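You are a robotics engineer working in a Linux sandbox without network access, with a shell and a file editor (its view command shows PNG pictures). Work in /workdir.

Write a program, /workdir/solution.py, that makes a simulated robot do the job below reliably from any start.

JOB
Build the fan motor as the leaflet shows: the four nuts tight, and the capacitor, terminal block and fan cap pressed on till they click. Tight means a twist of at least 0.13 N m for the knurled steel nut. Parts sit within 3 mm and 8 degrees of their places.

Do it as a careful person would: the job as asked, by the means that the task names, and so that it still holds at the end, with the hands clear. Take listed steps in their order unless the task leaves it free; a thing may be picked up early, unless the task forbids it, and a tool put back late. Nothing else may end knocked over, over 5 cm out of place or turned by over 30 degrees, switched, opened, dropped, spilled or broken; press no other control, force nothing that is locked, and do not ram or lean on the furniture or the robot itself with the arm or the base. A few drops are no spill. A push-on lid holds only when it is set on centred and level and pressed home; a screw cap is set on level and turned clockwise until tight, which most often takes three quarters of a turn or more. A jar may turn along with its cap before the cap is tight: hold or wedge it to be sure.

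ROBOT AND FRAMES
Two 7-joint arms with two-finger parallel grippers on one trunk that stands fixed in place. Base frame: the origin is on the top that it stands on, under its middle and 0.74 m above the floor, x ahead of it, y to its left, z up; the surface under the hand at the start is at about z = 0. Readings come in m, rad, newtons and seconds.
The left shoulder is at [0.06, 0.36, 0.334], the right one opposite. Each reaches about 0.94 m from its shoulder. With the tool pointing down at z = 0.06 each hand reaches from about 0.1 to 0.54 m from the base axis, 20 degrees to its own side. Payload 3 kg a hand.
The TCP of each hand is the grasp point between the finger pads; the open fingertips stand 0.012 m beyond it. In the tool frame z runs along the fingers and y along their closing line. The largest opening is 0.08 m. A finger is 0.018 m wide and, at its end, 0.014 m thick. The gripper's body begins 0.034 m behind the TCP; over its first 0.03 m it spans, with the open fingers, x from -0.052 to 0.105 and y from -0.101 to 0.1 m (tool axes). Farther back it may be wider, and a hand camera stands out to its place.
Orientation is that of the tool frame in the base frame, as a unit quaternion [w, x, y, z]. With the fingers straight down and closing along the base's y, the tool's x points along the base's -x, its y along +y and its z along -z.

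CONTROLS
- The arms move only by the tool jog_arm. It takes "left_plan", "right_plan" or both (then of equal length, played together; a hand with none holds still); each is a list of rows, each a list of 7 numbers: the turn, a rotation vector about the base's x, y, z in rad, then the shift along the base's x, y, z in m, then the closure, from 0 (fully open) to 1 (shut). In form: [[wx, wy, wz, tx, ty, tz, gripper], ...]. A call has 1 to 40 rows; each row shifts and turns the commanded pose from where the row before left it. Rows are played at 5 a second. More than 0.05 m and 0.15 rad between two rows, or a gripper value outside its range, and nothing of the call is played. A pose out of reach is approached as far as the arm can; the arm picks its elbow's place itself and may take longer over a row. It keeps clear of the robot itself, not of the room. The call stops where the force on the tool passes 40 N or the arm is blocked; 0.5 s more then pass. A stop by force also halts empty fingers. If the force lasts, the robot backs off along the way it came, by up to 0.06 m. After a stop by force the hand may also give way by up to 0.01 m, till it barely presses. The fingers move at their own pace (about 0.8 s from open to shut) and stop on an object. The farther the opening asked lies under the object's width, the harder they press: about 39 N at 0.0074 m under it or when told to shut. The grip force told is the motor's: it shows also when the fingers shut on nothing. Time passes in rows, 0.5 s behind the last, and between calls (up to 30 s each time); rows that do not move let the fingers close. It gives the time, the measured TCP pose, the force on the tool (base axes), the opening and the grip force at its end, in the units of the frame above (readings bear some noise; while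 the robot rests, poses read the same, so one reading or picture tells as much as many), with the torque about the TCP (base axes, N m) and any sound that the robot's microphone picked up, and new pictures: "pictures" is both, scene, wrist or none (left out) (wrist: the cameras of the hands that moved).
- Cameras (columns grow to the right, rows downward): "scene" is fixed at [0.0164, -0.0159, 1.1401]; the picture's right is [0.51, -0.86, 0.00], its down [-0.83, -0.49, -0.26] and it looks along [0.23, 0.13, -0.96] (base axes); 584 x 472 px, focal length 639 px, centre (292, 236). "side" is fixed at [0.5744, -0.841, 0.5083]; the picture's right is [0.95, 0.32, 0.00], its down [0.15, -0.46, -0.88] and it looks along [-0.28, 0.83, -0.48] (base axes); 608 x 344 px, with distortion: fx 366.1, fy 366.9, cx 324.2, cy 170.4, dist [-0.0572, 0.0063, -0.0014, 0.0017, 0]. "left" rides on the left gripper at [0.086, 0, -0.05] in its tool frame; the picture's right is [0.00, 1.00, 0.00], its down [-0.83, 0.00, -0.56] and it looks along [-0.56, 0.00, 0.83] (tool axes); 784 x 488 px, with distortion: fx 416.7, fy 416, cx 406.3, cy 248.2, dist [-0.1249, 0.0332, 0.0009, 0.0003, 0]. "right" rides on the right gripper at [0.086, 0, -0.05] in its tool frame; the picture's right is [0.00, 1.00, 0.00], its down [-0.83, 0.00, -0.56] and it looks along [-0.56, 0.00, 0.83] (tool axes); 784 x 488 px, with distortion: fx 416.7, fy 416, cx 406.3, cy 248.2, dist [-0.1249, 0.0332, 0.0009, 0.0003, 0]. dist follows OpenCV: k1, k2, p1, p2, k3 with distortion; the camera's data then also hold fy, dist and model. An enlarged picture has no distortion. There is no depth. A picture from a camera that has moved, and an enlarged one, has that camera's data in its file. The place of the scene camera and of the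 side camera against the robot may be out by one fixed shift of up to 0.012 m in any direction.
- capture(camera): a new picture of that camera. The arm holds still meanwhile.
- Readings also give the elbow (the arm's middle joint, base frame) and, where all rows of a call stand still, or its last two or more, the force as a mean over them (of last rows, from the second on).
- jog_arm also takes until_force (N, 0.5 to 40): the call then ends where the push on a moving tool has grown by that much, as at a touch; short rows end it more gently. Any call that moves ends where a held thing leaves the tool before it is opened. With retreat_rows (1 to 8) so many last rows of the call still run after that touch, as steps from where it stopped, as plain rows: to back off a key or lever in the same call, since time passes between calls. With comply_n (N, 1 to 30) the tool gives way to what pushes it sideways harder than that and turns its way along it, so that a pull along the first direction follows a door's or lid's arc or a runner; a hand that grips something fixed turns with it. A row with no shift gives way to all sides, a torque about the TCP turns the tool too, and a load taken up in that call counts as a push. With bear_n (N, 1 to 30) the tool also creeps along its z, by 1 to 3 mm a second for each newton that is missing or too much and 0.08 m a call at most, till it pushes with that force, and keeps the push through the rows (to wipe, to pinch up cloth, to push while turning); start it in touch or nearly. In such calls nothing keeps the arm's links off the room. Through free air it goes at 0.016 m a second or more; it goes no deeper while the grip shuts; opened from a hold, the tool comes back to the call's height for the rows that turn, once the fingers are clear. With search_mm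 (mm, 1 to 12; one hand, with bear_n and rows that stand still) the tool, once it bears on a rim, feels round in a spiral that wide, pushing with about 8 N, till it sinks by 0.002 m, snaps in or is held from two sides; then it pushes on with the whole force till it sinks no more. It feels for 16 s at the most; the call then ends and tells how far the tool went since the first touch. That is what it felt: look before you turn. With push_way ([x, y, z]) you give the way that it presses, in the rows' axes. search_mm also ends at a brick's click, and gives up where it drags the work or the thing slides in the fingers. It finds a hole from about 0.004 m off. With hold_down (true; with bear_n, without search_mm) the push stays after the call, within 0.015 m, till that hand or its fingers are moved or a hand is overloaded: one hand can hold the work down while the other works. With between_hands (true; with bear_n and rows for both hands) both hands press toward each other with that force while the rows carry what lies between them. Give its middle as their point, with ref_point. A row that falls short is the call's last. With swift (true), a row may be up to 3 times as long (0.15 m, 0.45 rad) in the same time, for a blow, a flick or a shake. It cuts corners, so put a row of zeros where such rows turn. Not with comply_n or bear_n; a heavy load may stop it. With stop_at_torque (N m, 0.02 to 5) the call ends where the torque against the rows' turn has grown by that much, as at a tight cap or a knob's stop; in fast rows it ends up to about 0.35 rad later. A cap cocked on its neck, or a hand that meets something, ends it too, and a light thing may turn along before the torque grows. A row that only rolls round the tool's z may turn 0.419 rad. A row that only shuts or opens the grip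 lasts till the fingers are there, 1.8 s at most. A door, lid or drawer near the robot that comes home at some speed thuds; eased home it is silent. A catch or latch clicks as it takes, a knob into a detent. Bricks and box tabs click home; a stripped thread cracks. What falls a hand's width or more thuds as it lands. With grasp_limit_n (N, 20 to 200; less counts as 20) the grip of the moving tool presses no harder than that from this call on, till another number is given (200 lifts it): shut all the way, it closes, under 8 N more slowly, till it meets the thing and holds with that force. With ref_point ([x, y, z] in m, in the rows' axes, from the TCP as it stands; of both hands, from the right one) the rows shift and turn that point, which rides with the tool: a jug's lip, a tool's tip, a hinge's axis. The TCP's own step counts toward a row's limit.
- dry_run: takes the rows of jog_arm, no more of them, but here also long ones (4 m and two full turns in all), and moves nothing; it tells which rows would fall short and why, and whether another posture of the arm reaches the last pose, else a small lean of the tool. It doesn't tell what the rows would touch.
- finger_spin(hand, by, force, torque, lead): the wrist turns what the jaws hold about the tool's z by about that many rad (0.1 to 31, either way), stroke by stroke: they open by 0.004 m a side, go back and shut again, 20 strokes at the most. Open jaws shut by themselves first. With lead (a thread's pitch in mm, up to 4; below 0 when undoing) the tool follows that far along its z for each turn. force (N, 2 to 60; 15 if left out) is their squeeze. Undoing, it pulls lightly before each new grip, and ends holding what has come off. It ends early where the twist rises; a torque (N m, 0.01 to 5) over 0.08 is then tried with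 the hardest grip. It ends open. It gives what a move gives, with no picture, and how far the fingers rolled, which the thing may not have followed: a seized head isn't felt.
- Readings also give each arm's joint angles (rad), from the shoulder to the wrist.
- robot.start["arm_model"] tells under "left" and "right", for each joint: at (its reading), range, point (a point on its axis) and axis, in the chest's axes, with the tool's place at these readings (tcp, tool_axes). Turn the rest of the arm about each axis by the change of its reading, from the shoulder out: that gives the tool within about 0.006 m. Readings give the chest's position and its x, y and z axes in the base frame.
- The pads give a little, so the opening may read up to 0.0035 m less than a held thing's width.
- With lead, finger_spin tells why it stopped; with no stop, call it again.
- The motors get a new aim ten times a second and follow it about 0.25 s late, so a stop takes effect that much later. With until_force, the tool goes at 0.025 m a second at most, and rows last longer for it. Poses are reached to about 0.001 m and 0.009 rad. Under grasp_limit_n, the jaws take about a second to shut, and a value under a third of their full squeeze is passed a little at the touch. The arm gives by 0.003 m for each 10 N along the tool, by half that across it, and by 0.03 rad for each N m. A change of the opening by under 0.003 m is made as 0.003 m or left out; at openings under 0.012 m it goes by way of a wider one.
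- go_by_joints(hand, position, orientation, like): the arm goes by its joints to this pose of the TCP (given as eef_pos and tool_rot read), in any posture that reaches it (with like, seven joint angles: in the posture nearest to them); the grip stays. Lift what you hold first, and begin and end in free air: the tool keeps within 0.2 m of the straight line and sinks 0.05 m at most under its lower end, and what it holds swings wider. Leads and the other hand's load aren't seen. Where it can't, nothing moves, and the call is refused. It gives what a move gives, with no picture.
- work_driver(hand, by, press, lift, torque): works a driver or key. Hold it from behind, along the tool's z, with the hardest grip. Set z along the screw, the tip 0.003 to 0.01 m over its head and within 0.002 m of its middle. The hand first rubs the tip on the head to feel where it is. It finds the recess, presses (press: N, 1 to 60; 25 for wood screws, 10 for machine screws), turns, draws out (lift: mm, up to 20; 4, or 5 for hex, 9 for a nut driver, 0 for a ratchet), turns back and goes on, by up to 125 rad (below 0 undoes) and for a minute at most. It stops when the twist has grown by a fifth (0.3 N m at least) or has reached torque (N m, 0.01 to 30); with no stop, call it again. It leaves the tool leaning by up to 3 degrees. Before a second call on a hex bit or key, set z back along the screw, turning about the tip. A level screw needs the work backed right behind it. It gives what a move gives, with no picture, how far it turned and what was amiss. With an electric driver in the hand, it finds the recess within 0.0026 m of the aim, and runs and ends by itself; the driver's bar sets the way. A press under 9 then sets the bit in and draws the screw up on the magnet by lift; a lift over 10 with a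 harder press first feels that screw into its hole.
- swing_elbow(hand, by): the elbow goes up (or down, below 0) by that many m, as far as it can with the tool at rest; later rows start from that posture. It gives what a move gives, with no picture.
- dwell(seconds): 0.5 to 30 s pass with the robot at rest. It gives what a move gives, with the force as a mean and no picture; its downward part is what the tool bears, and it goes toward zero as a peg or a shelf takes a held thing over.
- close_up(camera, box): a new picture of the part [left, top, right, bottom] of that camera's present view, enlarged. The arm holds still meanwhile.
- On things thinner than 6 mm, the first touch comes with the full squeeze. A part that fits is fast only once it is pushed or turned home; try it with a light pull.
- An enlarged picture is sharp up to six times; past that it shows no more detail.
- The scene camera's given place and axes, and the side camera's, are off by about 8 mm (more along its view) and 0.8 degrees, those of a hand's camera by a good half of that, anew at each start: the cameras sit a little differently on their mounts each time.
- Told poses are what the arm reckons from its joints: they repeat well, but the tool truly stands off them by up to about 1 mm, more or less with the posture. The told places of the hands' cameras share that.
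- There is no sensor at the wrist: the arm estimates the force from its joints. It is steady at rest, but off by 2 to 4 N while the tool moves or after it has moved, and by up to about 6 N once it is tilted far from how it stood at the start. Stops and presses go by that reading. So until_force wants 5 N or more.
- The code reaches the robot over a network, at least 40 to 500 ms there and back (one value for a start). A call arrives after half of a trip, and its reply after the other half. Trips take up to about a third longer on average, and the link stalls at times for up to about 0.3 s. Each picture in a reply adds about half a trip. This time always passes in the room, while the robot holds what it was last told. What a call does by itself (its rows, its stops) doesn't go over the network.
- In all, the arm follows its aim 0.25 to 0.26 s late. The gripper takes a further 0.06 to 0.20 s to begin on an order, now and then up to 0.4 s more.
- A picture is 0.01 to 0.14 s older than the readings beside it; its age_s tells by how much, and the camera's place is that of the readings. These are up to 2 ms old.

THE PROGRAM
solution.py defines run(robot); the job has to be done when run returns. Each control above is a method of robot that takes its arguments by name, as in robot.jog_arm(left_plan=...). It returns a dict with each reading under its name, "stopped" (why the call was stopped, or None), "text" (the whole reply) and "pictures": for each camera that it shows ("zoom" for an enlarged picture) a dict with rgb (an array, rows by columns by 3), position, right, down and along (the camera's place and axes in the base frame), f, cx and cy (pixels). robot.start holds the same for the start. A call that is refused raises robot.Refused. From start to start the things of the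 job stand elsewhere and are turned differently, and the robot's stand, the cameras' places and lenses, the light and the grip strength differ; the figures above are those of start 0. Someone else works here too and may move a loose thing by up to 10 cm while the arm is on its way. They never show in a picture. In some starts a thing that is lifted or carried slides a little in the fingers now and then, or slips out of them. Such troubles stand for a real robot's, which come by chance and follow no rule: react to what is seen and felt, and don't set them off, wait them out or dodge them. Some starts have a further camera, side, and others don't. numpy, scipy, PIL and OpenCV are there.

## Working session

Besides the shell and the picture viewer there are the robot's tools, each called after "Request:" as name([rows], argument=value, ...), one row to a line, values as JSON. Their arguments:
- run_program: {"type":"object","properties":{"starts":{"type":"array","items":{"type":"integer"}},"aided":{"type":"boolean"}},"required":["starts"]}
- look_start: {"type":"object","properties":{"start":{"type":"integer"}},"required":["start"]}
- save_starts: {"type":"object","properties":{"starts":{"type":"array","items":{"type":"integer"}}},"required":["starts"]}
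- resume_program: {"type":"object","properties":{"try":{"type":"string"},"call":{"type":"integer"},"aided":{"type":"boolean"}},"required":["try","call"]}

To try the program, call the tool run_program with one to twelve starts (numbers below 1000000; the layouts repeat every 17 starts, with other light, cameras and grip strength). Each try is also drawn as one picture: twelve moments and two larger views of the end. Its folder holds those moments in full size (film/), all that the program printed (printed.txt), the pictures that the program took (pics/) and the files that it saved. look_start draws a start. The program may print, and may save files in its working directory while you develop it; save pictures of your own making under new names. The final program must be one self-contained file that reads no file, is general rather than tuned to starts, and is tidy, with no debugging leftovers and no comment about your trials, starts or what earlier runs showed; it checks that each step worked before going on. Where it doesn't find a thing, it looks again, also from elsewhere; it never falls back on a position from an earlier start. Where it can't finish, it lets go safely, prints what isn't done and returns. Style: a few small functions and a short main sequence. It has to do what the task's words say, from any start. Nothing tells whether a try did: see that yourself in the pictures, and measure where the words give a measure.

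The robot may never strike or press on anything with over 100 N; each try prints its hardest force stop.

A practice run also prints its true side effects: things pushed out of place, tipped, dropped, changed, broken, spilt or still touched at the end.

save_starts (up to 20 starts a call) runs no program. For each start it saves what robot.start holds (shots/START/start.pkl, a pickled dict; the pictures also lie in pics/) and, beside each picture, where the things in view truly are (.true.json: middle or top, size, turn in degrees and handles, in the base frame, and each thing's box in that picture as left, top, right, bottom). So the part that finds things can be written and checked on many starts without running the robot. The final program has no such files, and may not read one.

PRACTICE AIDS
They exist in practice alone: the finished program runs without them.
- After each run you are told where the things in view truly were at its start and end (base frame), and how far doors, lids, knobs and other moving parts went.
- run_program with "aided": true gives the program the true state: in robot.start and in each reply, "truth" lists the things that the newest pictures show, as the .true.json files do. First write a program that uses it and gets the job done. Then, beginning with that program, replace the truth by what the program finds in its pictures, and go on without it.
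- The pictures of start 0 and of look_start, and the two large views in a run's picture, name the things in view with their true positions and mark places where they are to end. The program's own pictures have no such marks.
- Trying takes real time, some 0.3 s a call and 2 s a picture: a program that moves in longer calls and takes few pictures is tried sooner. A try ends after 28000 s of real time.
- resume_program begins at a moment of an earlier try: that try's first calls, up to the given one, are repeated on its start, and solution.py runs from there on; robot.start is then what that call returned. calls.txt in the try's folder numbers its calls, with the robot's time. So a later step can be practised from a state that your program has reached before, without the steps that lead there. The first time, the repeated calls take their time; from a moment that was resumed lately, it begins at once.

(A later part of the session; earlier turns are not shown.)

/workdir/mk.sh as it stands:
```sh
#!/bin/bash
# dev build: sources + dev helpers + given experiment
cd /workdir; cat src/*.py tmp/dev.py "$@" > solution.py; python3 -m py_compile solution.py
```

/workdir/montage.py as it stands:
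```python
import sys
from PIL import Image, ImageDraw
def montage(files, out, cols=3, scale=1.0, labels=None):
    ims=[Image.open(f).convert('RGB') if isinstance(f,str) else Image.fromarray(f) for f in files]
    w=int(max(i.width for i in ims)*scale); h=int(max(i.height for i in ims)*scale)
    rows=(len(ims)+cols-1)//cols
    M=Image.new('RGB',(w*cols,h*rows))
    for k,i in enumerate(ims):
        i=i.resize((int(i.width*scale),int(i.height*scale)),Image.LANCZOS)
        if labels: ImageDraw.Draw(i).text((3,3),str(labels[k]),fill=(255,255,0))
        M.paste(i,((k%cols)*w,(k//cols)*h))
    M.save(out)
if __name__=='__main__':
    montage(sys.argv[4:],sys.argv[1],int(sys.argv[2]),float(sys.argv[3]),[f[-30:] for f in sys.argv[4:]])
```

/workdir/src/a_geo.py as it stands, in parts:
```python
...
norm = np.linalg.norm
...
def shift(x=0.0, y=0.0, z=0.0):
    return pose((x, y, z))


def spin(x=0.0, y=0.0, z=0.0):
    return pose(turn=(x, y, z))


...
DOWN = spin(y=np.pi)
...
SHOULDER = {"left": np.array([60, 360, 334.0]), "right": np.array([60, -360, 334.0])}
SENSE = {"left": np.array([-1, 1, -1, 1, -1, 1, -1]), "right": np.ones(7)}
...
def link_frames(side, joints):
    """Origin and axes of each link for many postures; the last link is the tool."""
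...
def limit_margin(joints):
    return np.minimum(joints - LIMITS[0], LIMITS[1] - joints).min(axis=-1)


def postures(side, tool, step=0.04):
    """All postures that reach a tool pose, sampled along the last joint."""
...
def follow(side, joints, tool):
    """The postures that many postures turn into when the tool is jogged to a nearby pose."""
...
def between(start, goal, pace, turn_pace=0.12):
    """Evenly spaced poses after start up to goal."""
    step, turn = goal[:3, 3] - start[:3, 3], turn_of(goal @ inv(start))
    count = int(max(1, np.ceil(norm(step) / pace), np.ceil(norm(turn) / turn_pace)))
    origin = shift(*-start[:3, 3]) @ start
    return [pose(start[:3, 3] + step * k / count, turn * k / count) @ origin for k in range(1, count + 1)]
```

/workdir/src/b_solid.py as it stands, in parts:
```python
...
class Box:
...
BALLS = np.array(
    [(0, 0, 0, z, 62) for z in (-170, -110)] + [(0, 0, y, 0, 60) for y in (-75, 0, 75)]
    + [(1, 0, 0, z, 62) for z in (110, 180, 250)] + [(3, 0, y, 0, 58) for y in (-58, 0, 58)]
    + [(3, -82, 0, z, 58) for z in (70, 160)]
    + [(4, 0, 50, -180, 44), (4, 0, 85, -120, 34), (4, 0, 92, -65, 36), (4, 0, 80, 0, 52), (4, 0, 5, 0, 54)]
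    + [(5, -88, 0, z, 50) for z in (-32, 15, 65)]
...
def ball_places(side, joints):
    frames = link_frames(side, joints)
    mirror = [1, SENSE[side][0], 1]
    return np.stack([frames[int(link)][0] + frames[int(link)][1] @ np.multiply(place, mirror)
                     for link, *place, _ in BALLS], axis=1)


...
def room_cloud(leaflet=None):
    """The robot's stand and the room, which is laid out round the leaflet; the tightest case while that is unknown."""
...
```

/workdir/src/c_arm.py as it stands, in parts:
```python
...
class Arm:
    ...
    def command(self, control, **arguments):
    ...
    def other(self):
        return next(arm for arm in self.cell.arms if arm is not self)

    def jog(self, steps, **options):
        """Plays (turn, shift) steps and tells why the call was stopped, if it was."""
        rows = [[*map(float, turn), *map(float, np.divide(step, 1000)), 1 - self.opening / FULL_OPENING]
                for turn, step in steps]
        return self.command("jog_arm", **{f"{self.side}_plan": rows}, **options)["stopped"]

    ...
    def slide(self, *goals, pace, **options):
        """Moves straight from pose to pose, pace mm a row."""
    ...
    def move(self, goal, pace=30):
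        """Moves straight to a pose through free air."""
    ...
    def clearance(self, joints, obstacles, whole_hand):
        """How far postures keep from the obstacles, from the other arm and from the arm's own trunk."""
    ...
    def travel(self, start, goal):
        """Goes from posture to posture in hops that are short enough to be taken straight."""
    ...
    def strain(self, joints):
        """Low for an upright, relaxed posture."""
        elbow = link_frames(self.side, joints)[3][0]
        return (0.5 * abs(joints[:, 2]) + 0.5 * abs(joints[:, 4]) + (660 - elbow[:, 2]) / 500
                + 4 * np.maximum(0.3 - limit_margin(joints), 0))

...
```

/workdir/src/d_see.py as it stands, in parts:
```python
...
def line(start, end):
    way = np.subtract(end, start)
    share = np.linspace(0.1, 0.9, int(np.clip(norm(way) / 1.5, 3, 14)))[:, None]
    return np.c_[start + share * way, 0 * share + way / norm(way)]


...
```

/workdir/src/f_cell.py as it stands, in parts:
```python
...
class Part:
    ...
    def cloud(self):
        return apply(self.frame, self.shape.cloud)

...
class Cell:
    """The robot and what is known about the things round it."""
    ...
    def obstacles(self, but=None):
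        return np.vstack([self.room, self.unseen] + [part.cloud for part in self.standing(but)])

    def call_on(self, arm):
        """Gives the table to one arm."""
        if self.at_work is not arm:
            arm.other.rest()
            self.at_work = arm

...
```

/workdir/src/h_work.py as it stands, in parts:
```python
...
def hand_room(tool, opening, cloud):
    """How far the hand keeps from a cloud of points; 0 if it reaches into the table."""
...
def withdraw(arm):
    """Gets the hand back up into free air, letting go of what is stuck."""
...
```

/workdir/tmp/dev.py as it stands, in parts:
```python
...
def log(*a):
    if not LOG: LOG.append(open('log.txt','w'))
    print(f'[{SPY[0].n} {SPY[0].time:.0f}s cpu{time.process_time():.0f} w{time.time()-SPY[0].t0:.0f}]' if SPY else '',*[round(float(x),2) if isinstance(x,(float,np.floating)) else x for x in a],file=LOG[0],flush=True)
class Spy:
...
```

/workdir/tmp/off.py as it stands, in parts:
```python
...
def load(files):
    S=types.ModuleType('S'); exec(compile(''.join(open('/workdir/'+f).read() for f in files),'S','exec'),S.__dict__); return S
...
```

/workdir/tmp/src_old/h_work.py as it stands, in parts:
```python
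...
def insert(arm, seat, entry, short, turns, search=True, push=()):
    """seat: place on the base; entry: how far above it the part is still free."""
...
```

View /workdir/runs/026_start22/film.png

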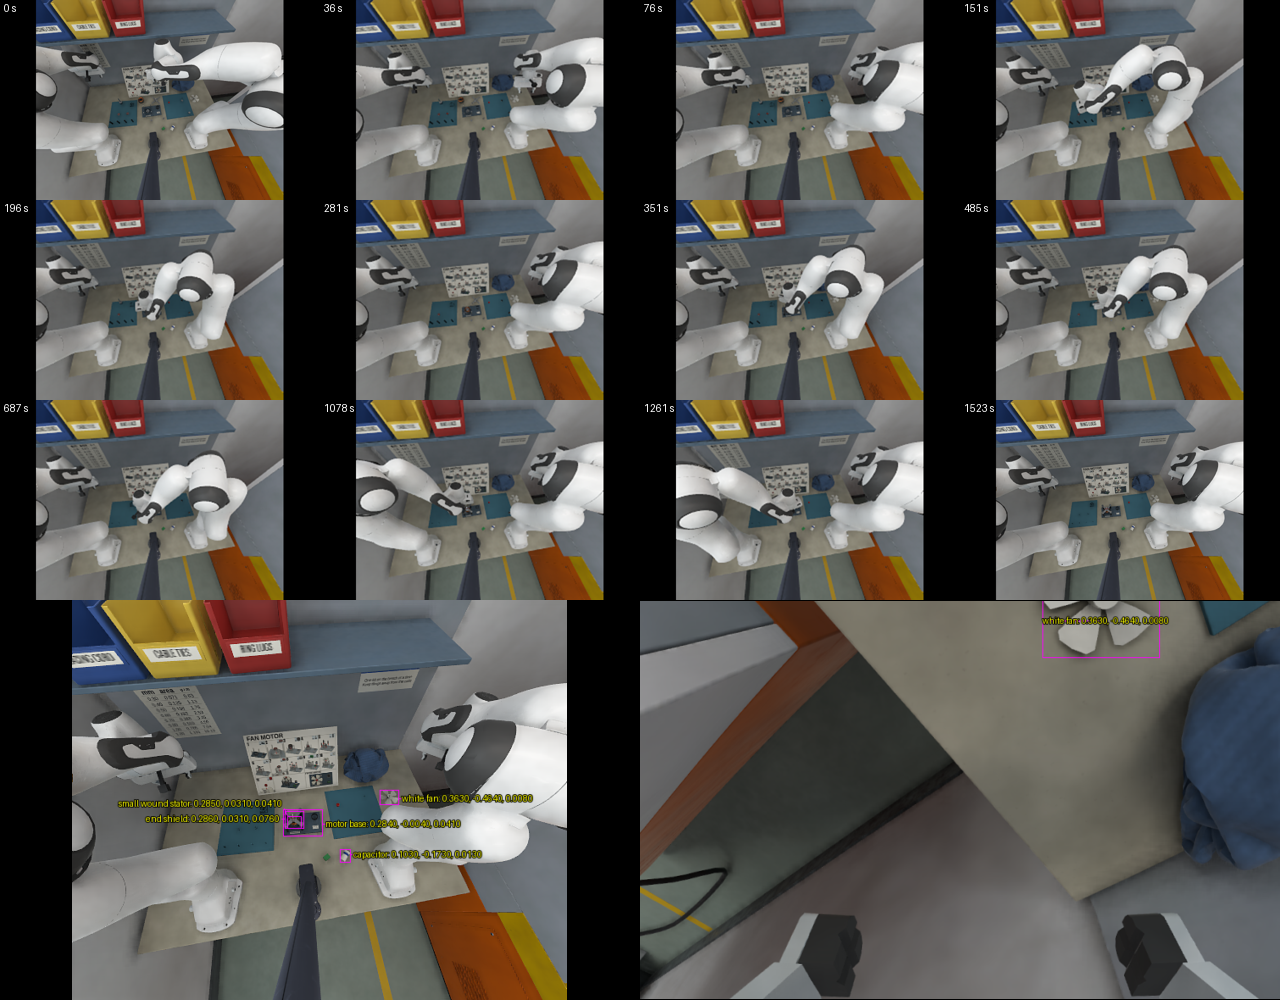

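```bash
cd /workdir && cat tmp/g.py; cat tmp/selfgap.py | head -30; cat tmp/off.py | head -20; grep -h "would meet" runs/0*/log.txt | cut -c1-260 | sed 's/^\[[^]]*\]//' | sort | uniq -c | sort -rn | head -12
```

```text
import sys,os; sys.path.insert(0,'/workdir/tmp')
from off import *
from fake import Fake
from collections import Counter
S=load(['src/'+f for f in sorted(os.listdir('src'))])
def make(st):
    r=Fake(S,st); F=pickle.load(open(f'tmp/found{st}.pkl','rb')); cell=S.Cell(r); cell.room=F['room']
    cell.parts=[S.Part(n,f) for n,f in F['parts']]; cell.flat=np.array(F['flat']); cell.unseen=np.zeros((0,3))
    for p in cell.parts:
        if p.frame[2,2]>.99: p.stand(S.UP)
    for a in cell.arms: cell.at_work=None; a.rest()
    return r,cell
def why(arm,path,tree):
    first=S.postures(arm.side,path[0],0.02); first=first[S.limit_margin(first)>0.09]
    if not len(first): return 'noIK'
    first=first[np.argsort(arm.strain(first))[:48:2]]; c=arm.clearance(first,tree,True)
    if not (c>10).any(): return 'topclear'
    j=first[c>10]
    for tool in [path[0]]+[t for a,b in zip(path,path[1:]) for t in S.between(a,b,40,.3)]:
        j,ok=S.follow(arm.side,j,tool); lim=S.limit_margin(j)>.03; cl=arm.clearance(j,tree,False)>8
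        if not (ok&lim).any(): return 'follow'
        if not (ok&lim&cl).any(): return 'lowclear'
        j=j[ok&lim&cl]
    return 'ok'
if __name__=='__main__':
  for st in map(int,sys.argv[1:]):
    r,cell=make(st); tree=S.cKDTree(cell.obstacles())
    for p in cell.parts:
        if p.name in('base','stand'): continue
        ch={a.side:S.pick_choices(a,p,False) for a in cell.arms}
        pl={a.side:a.plans(ch[a.side],tree)[:1] for a in cell.arms}
        best=min([x[0][0] for x in pl.values() if x],default=99)
        if best>6: print(st,p.name,p.middle.round(),'%.1f'%best,*[(a.side,len(ch[a.side]),dict(Counter(why(a,c[1],tree) for c in ch[a.side]))) for a in cell.arms],flush=True)
import sys,os,re,glob; sys.path.insert(0,'/workdir/tmp')
from off import *
S=load(['src/'+f for f in sorted(os.listdir('src'))])
np.set_printoptions(precision=2,suppress=True,linewidth=200)
def nums(s): return np.array(s.split(),float)
def selfgap(side,j):
    P=S.ball_places(side,j)[0]; R=S.BALLS[:,4]
    D=np.linalg.norm(P[S.WRIST_BALLS][:,None]-P[S.TRUNK_BALLS],axis=-1)-R[S.WRIST_BALLS][:,None]-R[S.TRUNK_BALLS]
    i,k=np.unravel_index(D.argmin(),D.shape); return D.min(),i+14,k
rows=[]
for f in sorted(glob.glob('runs/026*/log.txt')):
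    L=open(f).read().split('\n')
    for i,l in enumerate(L):
        if ' PICK ' in l:
            side=l.split('PICK ')[1].split()[0]; g=re.findall(r'\[([^\[\]]*)\]',l)[1:]
            tool=nums(g[2]); q=nums(g[3]); T=S.pose(tool[:3],tool[3:]/1000); top=S.shift(*nums(g[1])-tool[:3])@T
            nxt=[x for x in L[i+1:i+8]]; bad=[x for x in nxt if 'robot\'s body' in x or 'fell short' in x]
            j=q[None]; out=[]
            above=S.shift(z=60)@T
            for t in [top]+S.between(top,above,10)+S.between(above,T,5):
                j,ok=S.follow(side,j,t); out.append((*selfgap(side,j),t[2,3]))
            m=min(out)
            rows.append((m[0],f[9:16],l.split()[0],side,m[1:],q,'BAD '+bad[0].split('can:')[-1][:10] if bad else '', np.array([o[0] for o in out[-13:]]) if bad else ''))
for r in sorted(rows,key=lambda r:r[0])[:34]: print('%.1f'%r[0],r[1],r[2],r[3],*[int(x) for x in r[4]],*r[5:])
import sys,pickle,types,numpy as np,cv2
sys.path.insert(0,'/workdir'); sys.path.insert(0,'/workdir/tmp')
from montage import montage
np.set_printoptions(precision=2,suppress=True,linewidth=170)
def load(files):
    S=types.ModuleType('S'); exec(compile(''.join(open('/workdir/'+f).read() for f in files),'S','exec'),S.__dict__); return S
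def pictures(S,log):
    arms={h:types.SimpleNamespace(side=h,mount_error=np.eye(4)) for h in ('left','right')}; out=[]
    for l in log:
        p=S.Picture(l['data'],arms[l['side']],[(l['tool'],S.fingers(l['gap']))]); p.log=l; p.raw=l['data']['rgb']; p.tag=l['tag']; out.append(p)
    return arms,out
def draw(p,pix,s=1,col=(255,255,0),im=None):
    if im is None: im=cv2.resize(p.raw,None,fx=s,fy=s,interpolation=cv2.INTER_CUBIC) if s!=1 else p.raw.copy()
    for u in (pix+0.5)*s-0.5:
        if abs(u).max()<5000: cv2.circle(im,tuple((u*16).astype(int)),14,col,-1,cv2.LINE_AA,4)
    return im
def vec(S,M): return np.r_[M[:3,3],S.turn_of(M)*1000]
      4     > jog_arm {'until_force': 8} left hand out of reach, approached as far as the arm can: row 4 (row 4: the arm would meet the robot's body; short by 0.004 m and 0.0 rad)
      2     > jog_arm {'until_force': 8} left hand out of reach, approached as far as the arm can: row 4 (row 4: the arm would meet the robot's body; short by 0.003 m and 0.0 rad)
      2     > jog_arm {'until_force': 8} left hand out of reach, approached as far as the arm can: row 3 (row 3: the arm would meet the robot's body; short by 0.004 m and 0.0 rad)
      2     > jog_arm {'until_force': 8} left hand out of reach, approached as far as the arm can: row 2 (row 2: the arm would meet the robot's body; short by 0.004 m and 0.0 rad)
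      1     > jog_arm {'until_force': 8} right hand out of reach, approached as far as the arm can: row 2 (row 2: the arm would meet the robot's body; short by 0.004 m and 0.0 rad)
      1     > jog_arm {'until_force': 8} left hand out of reach, approached as far as the arm can: row 11 (row 11: the arm would meet the robot's body; short by 0.005 m and 0.0 rad)
      1     > jog_arm {'until_force': 12} right hand out of reach, approached as far as the arm can: row 9 (row 9: the arm would meet the robot's body; short by 0.005 m and 0.0 rad)
      1     > jog_arm {'until_force': 12} left hand out of reach, approached as far as the arm can: row 21 (row 21: the arm would meet the robot's body; short by 0.003 m and 0.0 rad)
      1     > jog_arm  left hand out of reach, approached as far as the arm can: row 2 (row 2: the arm would meet the other arm; short by 0.012 m and 0.017 rad)
      1     > jog_arm  left hand out of reach, approached as far as the arm can: row 1 (row 1: the arm would meet the other arm; short by 0.023 m and 0.035 rad)
```

```bash
cd /workdir && cat > tmp/probe.py <<'EOF'

def run(robot):
    import pickle,zlib
    robot=Spy(robot); cell=Cell(robot); cell.unseen=np.zeros((0,3))
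    rng=np.random.default_rng(zlib.crc32(robot.start['pictures']['scene']['rgb'].tobytes()))
    layer=Box((200, 650), (-650, 700), (60, 60)).cloud(15); cell.unseen=layer
    tree=cKDTree(cell.obstacles()); room=cKDTree(cell.room); out=[]; t0=time.time()
    for arm in cell.arms[::int(rng.choice([1,-1]))]:
        cell.call_on(arm); m=-SENSE[arm.side][0]; n=0
        while n<15 and time.time()-t0<900:
            kind=rng.choice(['pole','own','other'],p=[.4,.35,.25])
            centre={'pole':np.array([0,0.]),'own':np.array([40,m*360.]),'other':np.array([40,-m*360.])}[kind]
            b={'pole':m*rng.uniform(-0.9,1.0),'own':m*rng.uniform(-1.4,1.0),'other':m*rng.uniform(-0.3,1.3)}[kind]
            d=np.array([np.cos(b),np.sin(b),0]); z=rng.choice([25,40,70,120,200]) if kind!='own' else rng.choice([75,90,120,170,210])
            R=spin(z=rng.uniform(-np.pi,np.pi))@spin(y=rng.choice([0,0,0,.35,-.35,-.52,.6,.8]))@DOWN
            tool=lambda r: shift(*centre,z)@shift(*d*r)@R
            J=postures(arm.side,tool(330),0.02); J=J[limit_margin(J)>0.12]
            if not len(J): continue
            J=J[np.argsort(arm.strain(J))[:(30 if rng.random()<.6 else 400)]]; j=J[rng.integers(len(J))][None]; line=[]
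            for r in range(330,40,-4):
                j,ok=follow(arm.side,j,tool(r))
                if not ok[0] or limit_margin(j)[0]<0.04: break
                c=arm.clearance(j,room,True)[0] if z>60 else min(arm.clearance(j,room,False)[0],hand_room(tool(r),40,cell.room[norm(cell.room-tool(r)[:3,3],axis=1)<250]))
                line.append((r,j[0],c))
                if c<(-10 if z>60 else 0.5): break
            if len(line)<14 or line[-1][2]>0.5: continue
            safe=[k for k,l in enumerate(line) if l[2]>24 and k<len(line)-8]
            if not safe: continue
            k0=safe[-1]; r0,j0,_=line[k0]; top=shift(z=max(170-z,0))@tool(r0); jt=j0[None]
            for t in between(tool(r0),top,30): jt,ok=follow(arm.side,jt,t)
            if not ok[0] or limit_margin(jt)[0]<.05 or arm.clearance(jt,tree,True)[0]<20: continue
            route=arm.route(jt[0],tree)
            if not route: continue
            n+=1; rec=dict(kind=kind,side=arm.side,other=arm.other.parked,z=z,goes=[])
            try:
                arm.opening=40
                for a,g in zip([arm.joints,*route],route): arm.travel(a,g)
                arm.move(tool(r0)); j=arm.joints[None]; fine=[]
                for r,_,_ in line[k0:]: j,ok=follow(arm.side,j,tool(r)); fine.append(j[0])
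                dr=robot.dry_run(**{arm.side+'_plan':[[0,0,0,*map(float,-d*0.002),0.5]]*40})
                rec['dry']=dr['text'][:600]; rec['from']=arm.joints; rec['d']=d
                for g in fine[:1:-1][:14]:
                    tip,axes=link_frames(arm.side,g)[-1]
                    try:
                        arm.command('go_by_joints',hand=arm.side,position=(tip[0]/1000).tolist(),orientation=np.roll(Rotation.from_matrix(axes[0]).as_quat(),1).tolist(),like=g.tolist())
                        rec['goes'].append((g,'ok',arm.joints)); break
                    except robot.Refused as e: rec['goes'].append((g,str(e),None))
                st=arm.jog([((0,0,0),-d*2)]*20,until_force=12); rec['stop']=(arm.joints,st,robot.last['text'][:400])
                log(kind,z,len(rec['goes']),st)
                arm.slide(tool(r0),top,pace=30)
            except (Trouble,robot.Refused) as e:
                rec['err']=str(e); withdraw(arm)
            out.append(rec); pickle.dump(out,open('probe.pkl','wb'))
    print(len(out))
EOF
./mk.sh tmp/probe.py && echo ok
```

```text
ok
```

Request:
run_program(starts=[17,19,22,23,24,25,27,28], aided=true)

```text
start 17: the program ran to its end; ended at 483 s after 300 calls; force stops 0; side effects: none; picture: runs/027_start17/film.png
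truly, at the start (base frame, m): motor base middle [0.358, 0.075, 0.041], turned -84.0 degrees; ball bearing middle [0.334, 0.37, 0.017], turned -88.0 degrees; ball bearing middle [0.337, 0.29, 0.017], turned -88.0 degrees; small wound stator middle [0.492, 0.456, 0.027], turned -51.0 degrees; rotor middle [0.266, 0.526, 0.052], turned 149.0 degrees; distance sleeve middle [0.252, 0.417, 0.034], turned -88.0 degrees; distance sleeve middle [0.255, 0.357, 0.034], turned -88.0 degrees; distance sleeve middle [0.257, 0.297, 0.034], turned -88.0 degrees; distance sleeve middle [0.26, 0.237, 0.034], turned -88.0 degrees; end shield middle [0.435, -0.121, 0.015], turned -90.0 degrees; white fan middle [0.337, -0.405, 0.008], turned 139.0 degrees; knurled steel nut middle [0.327, -0.27, 0.013], turned 160.0 degrees; knurled steel nut middle [0.254, -0.025, 0.007], turned 136.0 degrees; knurled steel nut middle [0.213, 0.055, 0.007], turned 13.0 degrees; knurled steel nut middle [0.265, -0.278, 0.013], turned -90.0 degrees; capacitor middle [0.095, -0.129, 0.013], turned -46.0 degrees
truly, at the end (base frame, m): motor base middle [0.358, 0.075, 0.041], turned -84.0 degrees; ball bearing middle [0.326, 0.39, 0.017], turned -94.0 degrees; ball bearing middle [0.321, 0.31, 0.017], turned -94.0 degrees; small wound stator middle [0.493, 0.458, 0.027], turned -56.0 degrees; rotor middle [0.266, 0.526, 0.052], turned 149.0 degrees; distance sleeve middle [0.25, 0.446, 0.034], turned -94.0 degrees; distance sleeve middle [0.246, 0.386, 0.034], turned -93.0 degrees; distance sleeve middle [0.241, 0.326, 0.034], turned -93.0 degrees; distance sleeve middle [0.237, 0.267, 0.034], turned -109.0 degrees; end shield middle [0.435, -0.121, 0.015], turned -90.0 degrees; white fan middle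 [0.337, -0.405, 0.008], turned 139.0 degrees; knurled steel nut middle [0.327, -0.27, 0.013], turned 160.0 degrees; knurled steel nut middle [0.254, -0.025, 0.007], turned 136.0 degrees; knurled steel nut middle [0.213, 0.055, 0.007], turned 13.0 degrees; knurled steel nut middle [0.265, -0.278, 0.013], turned -90.0 degrees; capacitor middle [0.095, -0.129, 0.013], turned -46.0 degrees
30

start 19: the program ran to its end; ended at 511 s after 290 calls; force stops 1, the hardest at 40 N; side effects: none; picture: runs/027_start19/film.png
truly, at the start (base frame, m): motor base middle [0.36, 0.09, 0.041], turned -98.0 degrees; ball bearing middle [0.35, 0.385, 0.017], turned -90.0 degrees; ball bearing middle [0.35, 0.305, 0.017], turned -90.0 degrees; small wound stator middle [0.394, 0.563, 0.023], turned 147.0 degrees; rotor middle [0.547, 0.369, 0.052], turned -83.0 degrees; distance sleeve middle [0.27, 0.435, 0.034], turned -90.0 degrees; distance sleeve middle [0.27, 0.375, 0.034], turned -90.0 degrees; distance sleeve middle [0.27, 0.315, 0.034], turned -90.0 degrees; distance sleeve middle [0.27, 0.255, 0.034], turned -90.0 degrees; end shield middle [0.421, -0.118, 0.015], turned 78.0 degrees; white fan middle [0.423, -0.291, 0.014], turned 134.0 degrees; knurled steel nut middle [0.227, 0.135, 0.007], turned 74.0 degrees; knurled steel nut middle [0.307, -0.274, 0.013], turned 29.0 degrees; knurled steel nut middle [0.17, -0.18, 0.007], turned -167.0 degrees; knurled steel nut middle [0.265, -0.26, 0.013], turned -90.0 degrees; capacitor middle [0.214, -0.16, 0.012], turned -174.0 degrees
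truly, at the end (base frame, m): motor base middle [0.36, 0.09, 0.041], turned -98.0 degrees; ball bearing middle [0.35, 0.385, 0.017], turned -90.0 degrees; ball bearing middle [0.35, 0.305, 0.017], turned -90.0 degrees; small wound stator middle [0.394, 0.563, 0.023], turned 147.0 degrees; rotor middle [0.547, 0.369, 0.052], turned -83.0 degrees; distance sleeve middle [0.27, 0.435, 0.034], turned -90.0 degrees; distance sleeve middle [0.27, 0.375, 0.034], turned -90.0 degrees; distance sleeve middle [0.27, 0.315, 0.034], turned -90.0 degrees; distance sleeve middle [0.27, 0.255, 0.034], turned -90.0 degrees; end shield middle [0.421, -0.118, 0.015], turned 78.0 degrees; white fan middle [0.423, -0.291, 0.014], turned 134.0 degrees; knurled steel nut middle [0.227, 0.135, 0.007], turned 74.0 degrees; knurled steel nut middle [0.307, -0.274, 0.013], turned 29.0 degrees; knurled steel nut middle [0.17, -0.18, 0.007], turned -167.0 degrees; knurled steel nut middle [0.25, -0.265, 0.013], turned -94.0 degrees; capacitor middle [0.216, -0.162, 0.012], turned -174.0 degrees
30

start 22: the program ran to its end; ended at 489 s after 328 calls; force stops 2, the hardest at 40 N; side effects: none; picture: runs/027_start22/film.png
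truly, at the start (base frame, m): motor base middle [0.29, -0.01, 0.041], turned -90.0 degrees; ball bearing middle [0.299, 0.293, 0.017], turned -93.0 degrees; small wound stator middle [0.412, 0.079, 0.023], turned -7.0 degrees; rotor middle [0.412, 0.273, 0.058], turned -41.0 degrees; distance sleeve middle [0.222, 0.347, 0.034], turned -93.0 degrees; distance sleeve middle [0.218, 0.287, 0.034], turned -93.0 degrees; distance sleeve middle [0.215, 0.227, 0.034], turned -93.0 degrees; distance sleeve middle [0.212, 0.167, 0.034], turned -93.0 degrees; end shield middle [0.404, -0.067, 0.009], turned 80.0 degrees; white fan middle [0.363, -0.464, 0.008], turned 84.0 degrees; knurled steel nut middle [0.199, -0.111, 0.007], turned -134.0 degrees; knurled steel nut middle [0.199, 0.002, 0.007], turned -142.0 degrees; knurled steel nut middle [0.353, -0.326, 0.013], turned -70.0 degrees; knurled steel nut middle [0.215, -0.36, 0.013], turned -90.0 degrees; capacitor middle [0.103, -0.173, 0.013], turned -42.0 degrees; green terminal block middle [0.109, -0.092, 0.007], turned 119.0 degrees
truly, at the end (base frame, m): motor base middle [0.255, -0.02, 0.041], turned -77.0 degrees; ball bearing middle [0.303, 0.294, 0.017], turned -92.0 degrees; ball bearing middle [0.3, 0.214, 0.017], turned -93.0 degrees; small wound stator middle [0.412, 0.079, 0.023], turned -7.0 degrees; rotor middle [0.416, 0.275, 0.058], turned -41.0 degrees; distance sleeve middle [0.225, 0.347, 0.034], turned -92.0 degrees; distance sleeve middle [0.223, 0.287, 0.034], turned -92.0 degrees; distance sleeve middle [0.221, 0.227, 0.034], turned -92.0 degrees; distance sleeve middle [0.218, 0.167, 0.034], turned -99.0 degrees; end shield middle [0.404, -0.067, 0.009], turned 80.0 degrees; white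 fan middle [0.363, -0.464, 0.008], turned 84.0 degrees; knurled steel nut middle [0.199, -0.111, 0.007], turned -134.0 degrees; knurled steel nut middle [0.187, -0.002, 0.007], turned -149.0 degrees; knurled steel nut middle [0.353, -0.326, 0.013], turned -70.0 degrees; knurled steel nut middle [0.215, -0.36, 0.013], turned -90.0 degrees; capacitor middle [0.103, -0.173, 0.013], turned -42.0 degrees
30

start 23: the program ran to its end; ended at 480 s after 268 calls; force stops 2, the hardest at 40 N; side effects: none; picture: runs/027_start23/film.png
truly, at the start (base frame, m): motor base middle [0.29, 0.09, 0.041], turned -90.0 degrees; ball bearing middle [0.288, 0.377, 0.017], turned -85.0 degrees; ball bearing middle [0.295, 0.298, 0.017], turned -85.0 degrees; small wound stator middle [0.447, 0.426, 0.027], turned 92.0 degrees; rotor middle [0.37, 0.358, 0.058], turned -162.0 degrees; distance sleeve middle [0.204, 0.421, 0.034], turned -85.0 degrees; distance sleeve middle [0.21, 0.361, 0.034], turned -85.0 degrees; distance sleeve middle [0.215, 0.301, 0.034], turned -85.0 degrees; distance sleeve middle [0.22, 0.241, 0.034], turned -85.0 degrees; end shield middle [0.411, -0.035, 0.014], turned 91.0 degrees; white fan middle [0.385, -0.241, 0.014], turned -90.0 degrees; knurled steel nut middle [0.129, -0.216, 0.007], turned -135.0 degrees; knurled steel nut middle [0.29, -0.234, 0.013], turned -161.0 degrees; knurled steel nut middle [0.152, 0.025, 0.007], turned 16.0 degrees; knurled steel nut middle [0.217, -0.262, 0.013], turned -90.0 degrees; capacitor middle [0.176, 0.151, 0.013], turned -56.0 degrees
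truly, at the end (base frame, m): motor base middle [0.288, 0.091, 0.041], turned -91.0 degrees; ball bearing middle [0.288, 0.377, 0.017], turned -85.0 degrees; ball bearing middle [0.295, 0.298, 0.017], turned -85.0 degrees; small wound stator middle [0.447, 0.426, 0.027], turned 92.0 degrees; rotor middle [0.37, 0.358, 0.058], turned -162.0 degrees; distance sleeve middle [0.204, 0.421, 0.034], turned -85.0 degrees; distance sleeve middle [0.21, 0.361, 0.034], turned -85.0 degrees; distance sleeve middle [0.215, 0.301, 0.034], turned -85.0 degrees; distance sleeve middle [0.22, 0.241, 0.034], turned -85.0 degrees; end shield middle [0.411, -0.035, 0.014], turned 91.0 degrees; white fan middle [0.385, -0.241, 0.014], turned -90.0 degrees; knurled steel nut middle [0.129, -0.216, 0.007], turned -135.0 degrees; knurled steel nut middle [0.29, -0.234, 0.013], turned -161.0 degrees; knurled steel nut middle [0.152, 0.025, 0.007], turned 16.0 degrees; knurled steel nut middle [0.217, -0.262, 0.013], turned -90.0 degrees; capacitor middle [0.126, 0.095, 0.013], turned -24.0 degrees
30

start 24: the program ran to its end; ended at 469 s after 285 calls; force stops 2, the hardest at 43 N; side effects: none; picture: runs/027_start24/film.png
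truly, at the start (base frame, m): motor base middle [0.366, -0.097, 0.041], turned -96.0 degrees; ball bearing middle [0.35, 0.185, 0.017], turned -90.0 degrees; ball bearing middle [0.35, 0.105, 0.017], turned -90.0 degrees; small wound stator middle [0.156, -0.002, 0.023], turned -155.0 degrees; rotor middle [0.135, 0.072, 0.052], turned -10.0 degrees; distance sleeve middle [0.27, 0.235, 0.034], turned -90.0 degrees; distance sleeve middle [0.27, 0.175, 0.034], turned -90.0 degrees; distance sleeve middle [0.27, 0.115, 0.034], turned -90.0 degrees; distance sleeve middle [0.27, 0.055, 0.034], turned -90.0 degrees; end shield middle [0.441, -0.473, 0.015], turned -3.0 degrees; white fan middle [0.232, -0.576, 0.008], turned -2.0 degrees; knurled steel nut middle [0.246, -0.13, 0.007], turned -18.0 degrees; knurled steel nut middle [0.275, -0.368, 0.013], turned -170.0 degrees; knurled steel nut middle [0.117, -0.226, 0.007], turned -75.0 degrees; knurled steel nut middle [0.271, -0.454, 0.013], turned -90.0 degrees; capacitor middle [0.127, -0.496, 0.013], turned 165.0 degrees
truly, at the end (base frame, m): motor base middle [0.366, -0.097, 0.041], turned -96.0 degrees; ball bearing middle [0.344, 0.189, 0.017], turned -89.0 degrees; ball bearing middle [0.345, 0.109, 0.017], turned -89.0 degrees; small wound stator middle [0.076, -0.02, 0.023], turned -140.0 degrees; rotor middle [0.076, 0.049, 0.014], turned -80.0 degrees; distance sleeve middle [0.263, 0.238, 0.034], turned -84.0 degrees; distance sleeve middle [0.264, 0.178, 0.034], turned -89.0 degrees; distance sleeve middle [0.265, 0.118, 0.034], turned -89.0 degrees; distance sleeve middle [0.266, 0.058, 0.034], turned -89.0 degrees; end shield middle [0.441, -0.473, 0.015], turned -3.0 degrees; white fan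 middle [0.232, -0.576, 0.008], turned -2.0 degrees; knurled steel nut middle [0.246, -0.13, 0.007], turned -18.0 degrees; knurled steel nut middle [0.275, -0.368, 0.013], turned -170.0 degrees; knurled steel nut middle [0.117, -0.226, 0.007], turned -75.0 degrees; knurled steel nut middle [0.271, -0.454, 0.013], turned -90.0 degrees; capacitor middle [0.127, -0.496, 0.013], turned 165.0 degrees
30

start 25: the program ran to its end; ended at 511 s after 299 calls; force stops 0; side effects: none; picture: runs/027_start25/film.png
truly, at the start (base frame, m): motor base middle [0.362, -0.013, 0.041], turned -87.0 degrees; ball bearing middle [0.329, 0.27, 0.017], turned -91.0 degrees; ball bearing middle [0.327, 0.19, 0.017], turned -91.0 degrees; small wound stator middle [0.311, 0.333, 0.029], turned 99.0 degrees; rotor middle [0.526, 0.378, 0.052], turned 175.0 degrees; distance sleeve middle [0.25, 0.322, 0.034], turned -91.0 degrees; distance sleeve middle [0.249, 0.262, 0.034], turned -91.0 degrees; distance sleeve middle [0.247, 0.202, 0.034], turned -91.0 degrees; distance sleeve middle [0.246, 0.142, 0.034], turned -91.0 degrees; end shield middle [0.415, -0.257, 0.015], turned -125.0 degrees; white fan middle [0.444, -0.452, 0.008], turned -149.0 degrees; knurled steel nut middle [0.248, 0.005, 0.007], turned 37.0 degrees; knurled steel nut middle [0.301, -0.289, 0.013], turned 0.0 degrees; knurled steel nut middle [0.165, -0.11, 0.007], turned -128.0 degrees; capacitor middle [0.246, -0.183, 0.018], turned 79.0 degrees; green terminal block middle [0.2, -0.021, 0.007], turned 126.0 degrees
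truly, at the end (base frame, m): motor base middle [0.362, -0.013, 0.041], turned -87.0 degrees; ball bearing middle [0.292, 0.282, 0.017], turned -97.0 degrees; ball bearing middle [0.281, 0.202, 0.017], turned -97.0 degrees; small wound stator middle [0.281, 0.346, 0.029], turned 93.0 degrees; rotor middle [0.526, 0.378, 0.052], turned 175.0 degrees; distance sleeve middle [0.219, 0.342, 0.034], turned -97.0 degrees; distance sleeve middle [0.211, 0.282, 0.034], turned -110.0 degrees; distance sleeve middle [0.204, 0.223, 0.034], turned -97.0 degrees; distance sleeve middle [0.196, 0.163, 0.034], turned -110.0 degrees; end shield middle [0.415, -0.257, 0.015], turned -125.0 degrees; white fan middle [0.444, -0.452, 0.008], turned -149.0 degrees; knurled steel nut middle [0.248, 0.005, 0.007], turned 37.0 degrees; knurled steel nut middle [0.301, -0.289, 0.013], turned 0.0 degrees; knurled steel nut middle [0.165, -0.11, 0.007], turned -128.0 degrees; capacitor middle [0.246, -0.183, 0.018], turned 79.0 degrees; green terminal block middle [0.171, 0.052, 0.007], turned -166.0 degrees
30

start 27: the program ran to its end; ended at 448 s after 306 calls; force stops 2, the hardest at 42 N; side effects: none; picture: runs/027_start27/film.png
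truly, at the start (base frame, m): motor base middle [0.352, 0.042, 0.041], turned -89.0 degrees; ball bearing middle [0.35, 0.335, 0.017], turned -90.0 degrees; ball bearing middle [0.35, 0.255, 0.017], turned -90.0 degrees; small wound stator middle [0.218, 0.399, 0.027], turned -93.0 degrees; rotor middle [0.151, 0.234, 0.052], turned -128.0 degrees; distance sleeve middle [0.27, 0.385, 0.034], turned -90.0 degrees; distance sleeve middle [0.27, 0.325, 0.034], turned -90.0 degrees; distance sleeve middle [0.27, 0.265, 0.034], turned -90.0 degrees; distance sleeve middle [0.27, 0.205, 0.034], turned -90.0 degrees; end shield middle [0.418, -0.17, 0.015], turned 84.0 degrees; white fan middle [0.37, -0.41, 0.008], turned -166.0 degrees; knurled steel nut middle [0.136, 0.009, 0.007], turned 135.0 degrees; knurled steel nut middle [0.254, 0.08, 0.007], turned -70.0 degrees; knurled steel nut middle [0.262, -0.204, 0.013], turned 142.0 degrees; knurled steel nut middle [0.267, -0.308, 0.013], turned -87.0 degrees; capacitor middle [0.144, -0.229, 0.013], turned -156.0 degrees
truly, at the end (base frame, m): motor base middle [0.352, 0.042, 0.041], turned -89.0 degrees; ball bearing middle [0.35, 0.335, 0.017], turned -90.0 degrees; ball bearing middle [0.35, 0.255, 0.017], turned -90.0 degrees; small wound stator middle [0.218, 0.399, 0.027], turned -93.0 degrees; rotor middle [0.151, 0.234, 0.052], turned -128.0 degrees; distance sleeve middle [0.27, 0.385, 0.034], turned -90.0 degrees; distance sleeve middle [0.27, 0.325, 0.034], turned -90.0 degrees; distance sleeve middle [0.27, 0.265, 0.034], turned -90.0 degrees; distance sleeve middle [0.27, 0.205, 0.034], turned -90.0 degrees; end shield middle [0.418, -0.17, 0.015], turned 84.0 degrees; white fan middle [0.37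, -0.41, 0.008], turned -166.0 degrees; knurled steel nut middle [0.087, 0.021, 0.007], turned 135.0 degrees; knurled steel nut middle [0.254, 0.08, 0.007], turned -70.0 degrees; knurled steel nut middle [0.262, -0.204, 0.013], turned 142.0 degrees; knurled steel nut middle [0.267, -0.308, 0.013], turned -87.0 degrees; capacitor middle [0.144, -0.229, 0.013], turned -156.0 degrees
30

start 28: the program ran to its end; ended at 514 s after 292 calls; force stops 1, the hardest at 40 N; side effects: none; picture: runs/027_start28/film.png
truly, at the start (base frame, m): motor base middle [0.287, 0.11, 0.041], turned -92.0 degrees; ball bearing middle [0.291, 0.388, 0.017], turned -90.0 degrees; ball bearing middle [0.291, 0.308, 0.017], turned -90.0 degrees; small wound stator middle [0.422, 0.475, 0.028], turned -167.0 degrees; rotor middle [0.398, 0.028, 0.052], turned 129.0 degrees; distance sleeve middle [0.211, 0.438, 0.034], turned -90.0 degrees; distance sleeve middle [0.211, 0.378, 0.034], turned -90.0 degrees; distance sleeve middle [0.211, 0.318, 0.034], turned -90.0 degrees; distance sleeve middle [0.211, 0.258, 0.034], turned -90.0 degrees; end shield middle [0.375, -0.065, 0.015], turned 162.0 degrees; white fan middle [0.329, -0.355, 0.008], turned -52.0 degrees; knurled steel nut middle [0.131, 0.134, 0.007], turned 1.0 degrees; knurled steel nut middle [0.157, 0.086, 0.007], turned -179.0 degrees; knurled steel nut middle [0.179, 0.024, 0.007], turned 134.0 degrees; knurled steel nut middle [0.215, -0.26, 0.013], turned -90.0 degrees; capacitor middle [0.132, -0.186, 0.013], turned -36.0 degrees
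truly, at the end (base frame, m): motor base middle [0.287, 0.11, 0.041], turned -92.0 degrees; ball bearing middle [0.291, 0.388, 0.017], turned -90.0 degrees; ball bearing middle [0.291, 0.308, 0.017], turned -90.0 degrees; small wound stator middle [0.422, 0.475, 0.028], turned -167.0 degrees; rotor middle [0.398, 0.028, 0.052], turned 129.0 degrees; distance sleeve middle [0.211, 0.438, 0.034], turned -90.0 degrees; distance sleeve middle [0.211, 0.378, 0.034], turned -90.0 degrees; distance sleeve middle [0.211, 0.318, 0.034], turned -90.0 degrees; distance sleeve middle [0.211, 0.258, 0.034], turned -90.0 degrees; end shield middle [0.375, -0.065, 0.015], turned 162.0 degrees; white fan middle [0.329, -0.355, 0.008], turned -52.0 degrees; knurled steel nut middle [0.131, 0.134, 0.007], turned 1.0 degrees; knurled steel nut middle [0.157, 0.086, 0.007], turned -179.0 degrees; knurled steel nut middle [0.179, 0.024, 0.007], turned 134.0 degrees; knurled steel nut middle [0.215, -0.26, 0.013], turned -90.0 degrees; capacitor middle [0.132, -0.186, 0.013], turned -36.0 degrees
30
```

```bash
cd /workdir && cat > tmp/pa.py <<'EOF'
import sys,os,re,glob; sys.path.insert(0,'/workdir/tmp')
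from off import *
S=load(['src/'+f for f in sorted(os.listdir('src'))])
R=[r for f in sorted(glob.glob('runs/027*/probe.pkl')) for r in pickle.load(open(f,'rb'))]
room=S.room_cloud(); pole=room[np.hypot(room[:,0]+30,room[:,1])<200]; cols=room[(abs(room[:,1])>250)&(room[:,0]<150)&(room[:,2]<141)&(abs(room[:,1])<460)]
TP,TC=S.cKDTree(pole),S.cKDTree(cols)
def gaps(side,j,other):
    P=S.ball_places(side,j)[0]; Rr=S.BALLS[:,4]; o='left' if side=='right' else 'right'; Q=S.ball_places(o,other)[0]; out=[]
    d=TP.query(P[5:])[0]-Rr[5:]; out.append((d.min(),'pole',d.argmin()+5,int(P[d.argmin()+5,2])))
    d=TC.query(P[5:])[0]-Rr[5:]; out.append((d.min(),'col'+('O' if P[d.argmin()+5,1]*S.SHOULDER[side][1]>0 else 'X'),d.argmin()+5,int(P[d.argmin()+5,2])))
    D=np.linalg.norm(P[14:,None]-P[:5],axis=-1)-Rr[14:,None]-Rr[:5]; i,k=np.unravel_index(D.argmin(),D.shape); out.append((D.min(),'self',i+14,k))
    D=np.linalg.norm(P[:,None]-Q,axis=-1)-Rr[:,None]-Rr; i,k=np.unravel_index(D.argmin(),D.shape); out.append((D.min(),'other',i,k))
    return sorted(out)
if __name__=='__main__':
    print(R[0]['dry']); print(R[1]['dry']); print(R[0]['stop'][2])
    from collections import Counter
    print(Counter(g[1] for r in R for g in r['goes'])); print(Counter(r.get('err','')[:60] for r in R)); print(Counter(re.sub(r'[\d.]+','',str(r['stop'][1]))[:100] for r in R if 'stop' in r))
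EOF
python3 tmp/pa.py
```

```text
every row is in reach
every row is in reach
time_s: 24.0
left_eef_pos: [0.1389, -0.0654, 0.0254]
left_tool_rot: [0.0, 0.891, 0.454, 0.001]
left_wrist_force: [1.2, 0.7, 0.2]
left_moment: [-0.09, 0.03, -0.19]
left_finger_gap: 0.04
left_grasp_force: 0.1
left_joint angles: [1.927, 0.442, -0.403, 2.532, 0.709, 0.258, -1.332]
left_elbow: [0.019, 0.1578, 0.5871]
right_eef_pos: [0.4011, -0.5494, 0.2501]
right_tool_rot: [-0.002, 0.251, 0.968, 0.001]
Counter({'it found no way there; nothing moved': 410, 'ok': 230})
Counter({'': 232, 'stopped in row 5 (right hand): the force on the tool passed ': 4, 'stopped in row 5 (left hand): the force on the tool passed i': 3, 'stopped in row 1 (left hand): the force on the tool passed i': 1})
Counter({'None': 224, 'stopped in row  (right hand): the force on the tool changed by as much as was asked; the commanded p': 4, "stopped in row  (left hand): the arm was blocked (forearm on the robot's body); the commanded pose i": 2, "stopped in row  (left hand): the arm was blocked (arm near the robot's body); the commanded pose is ": 1, 'stopped in row  (left hand): the force on the tool changed by as much as was asked; the commanded po': 1})
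```

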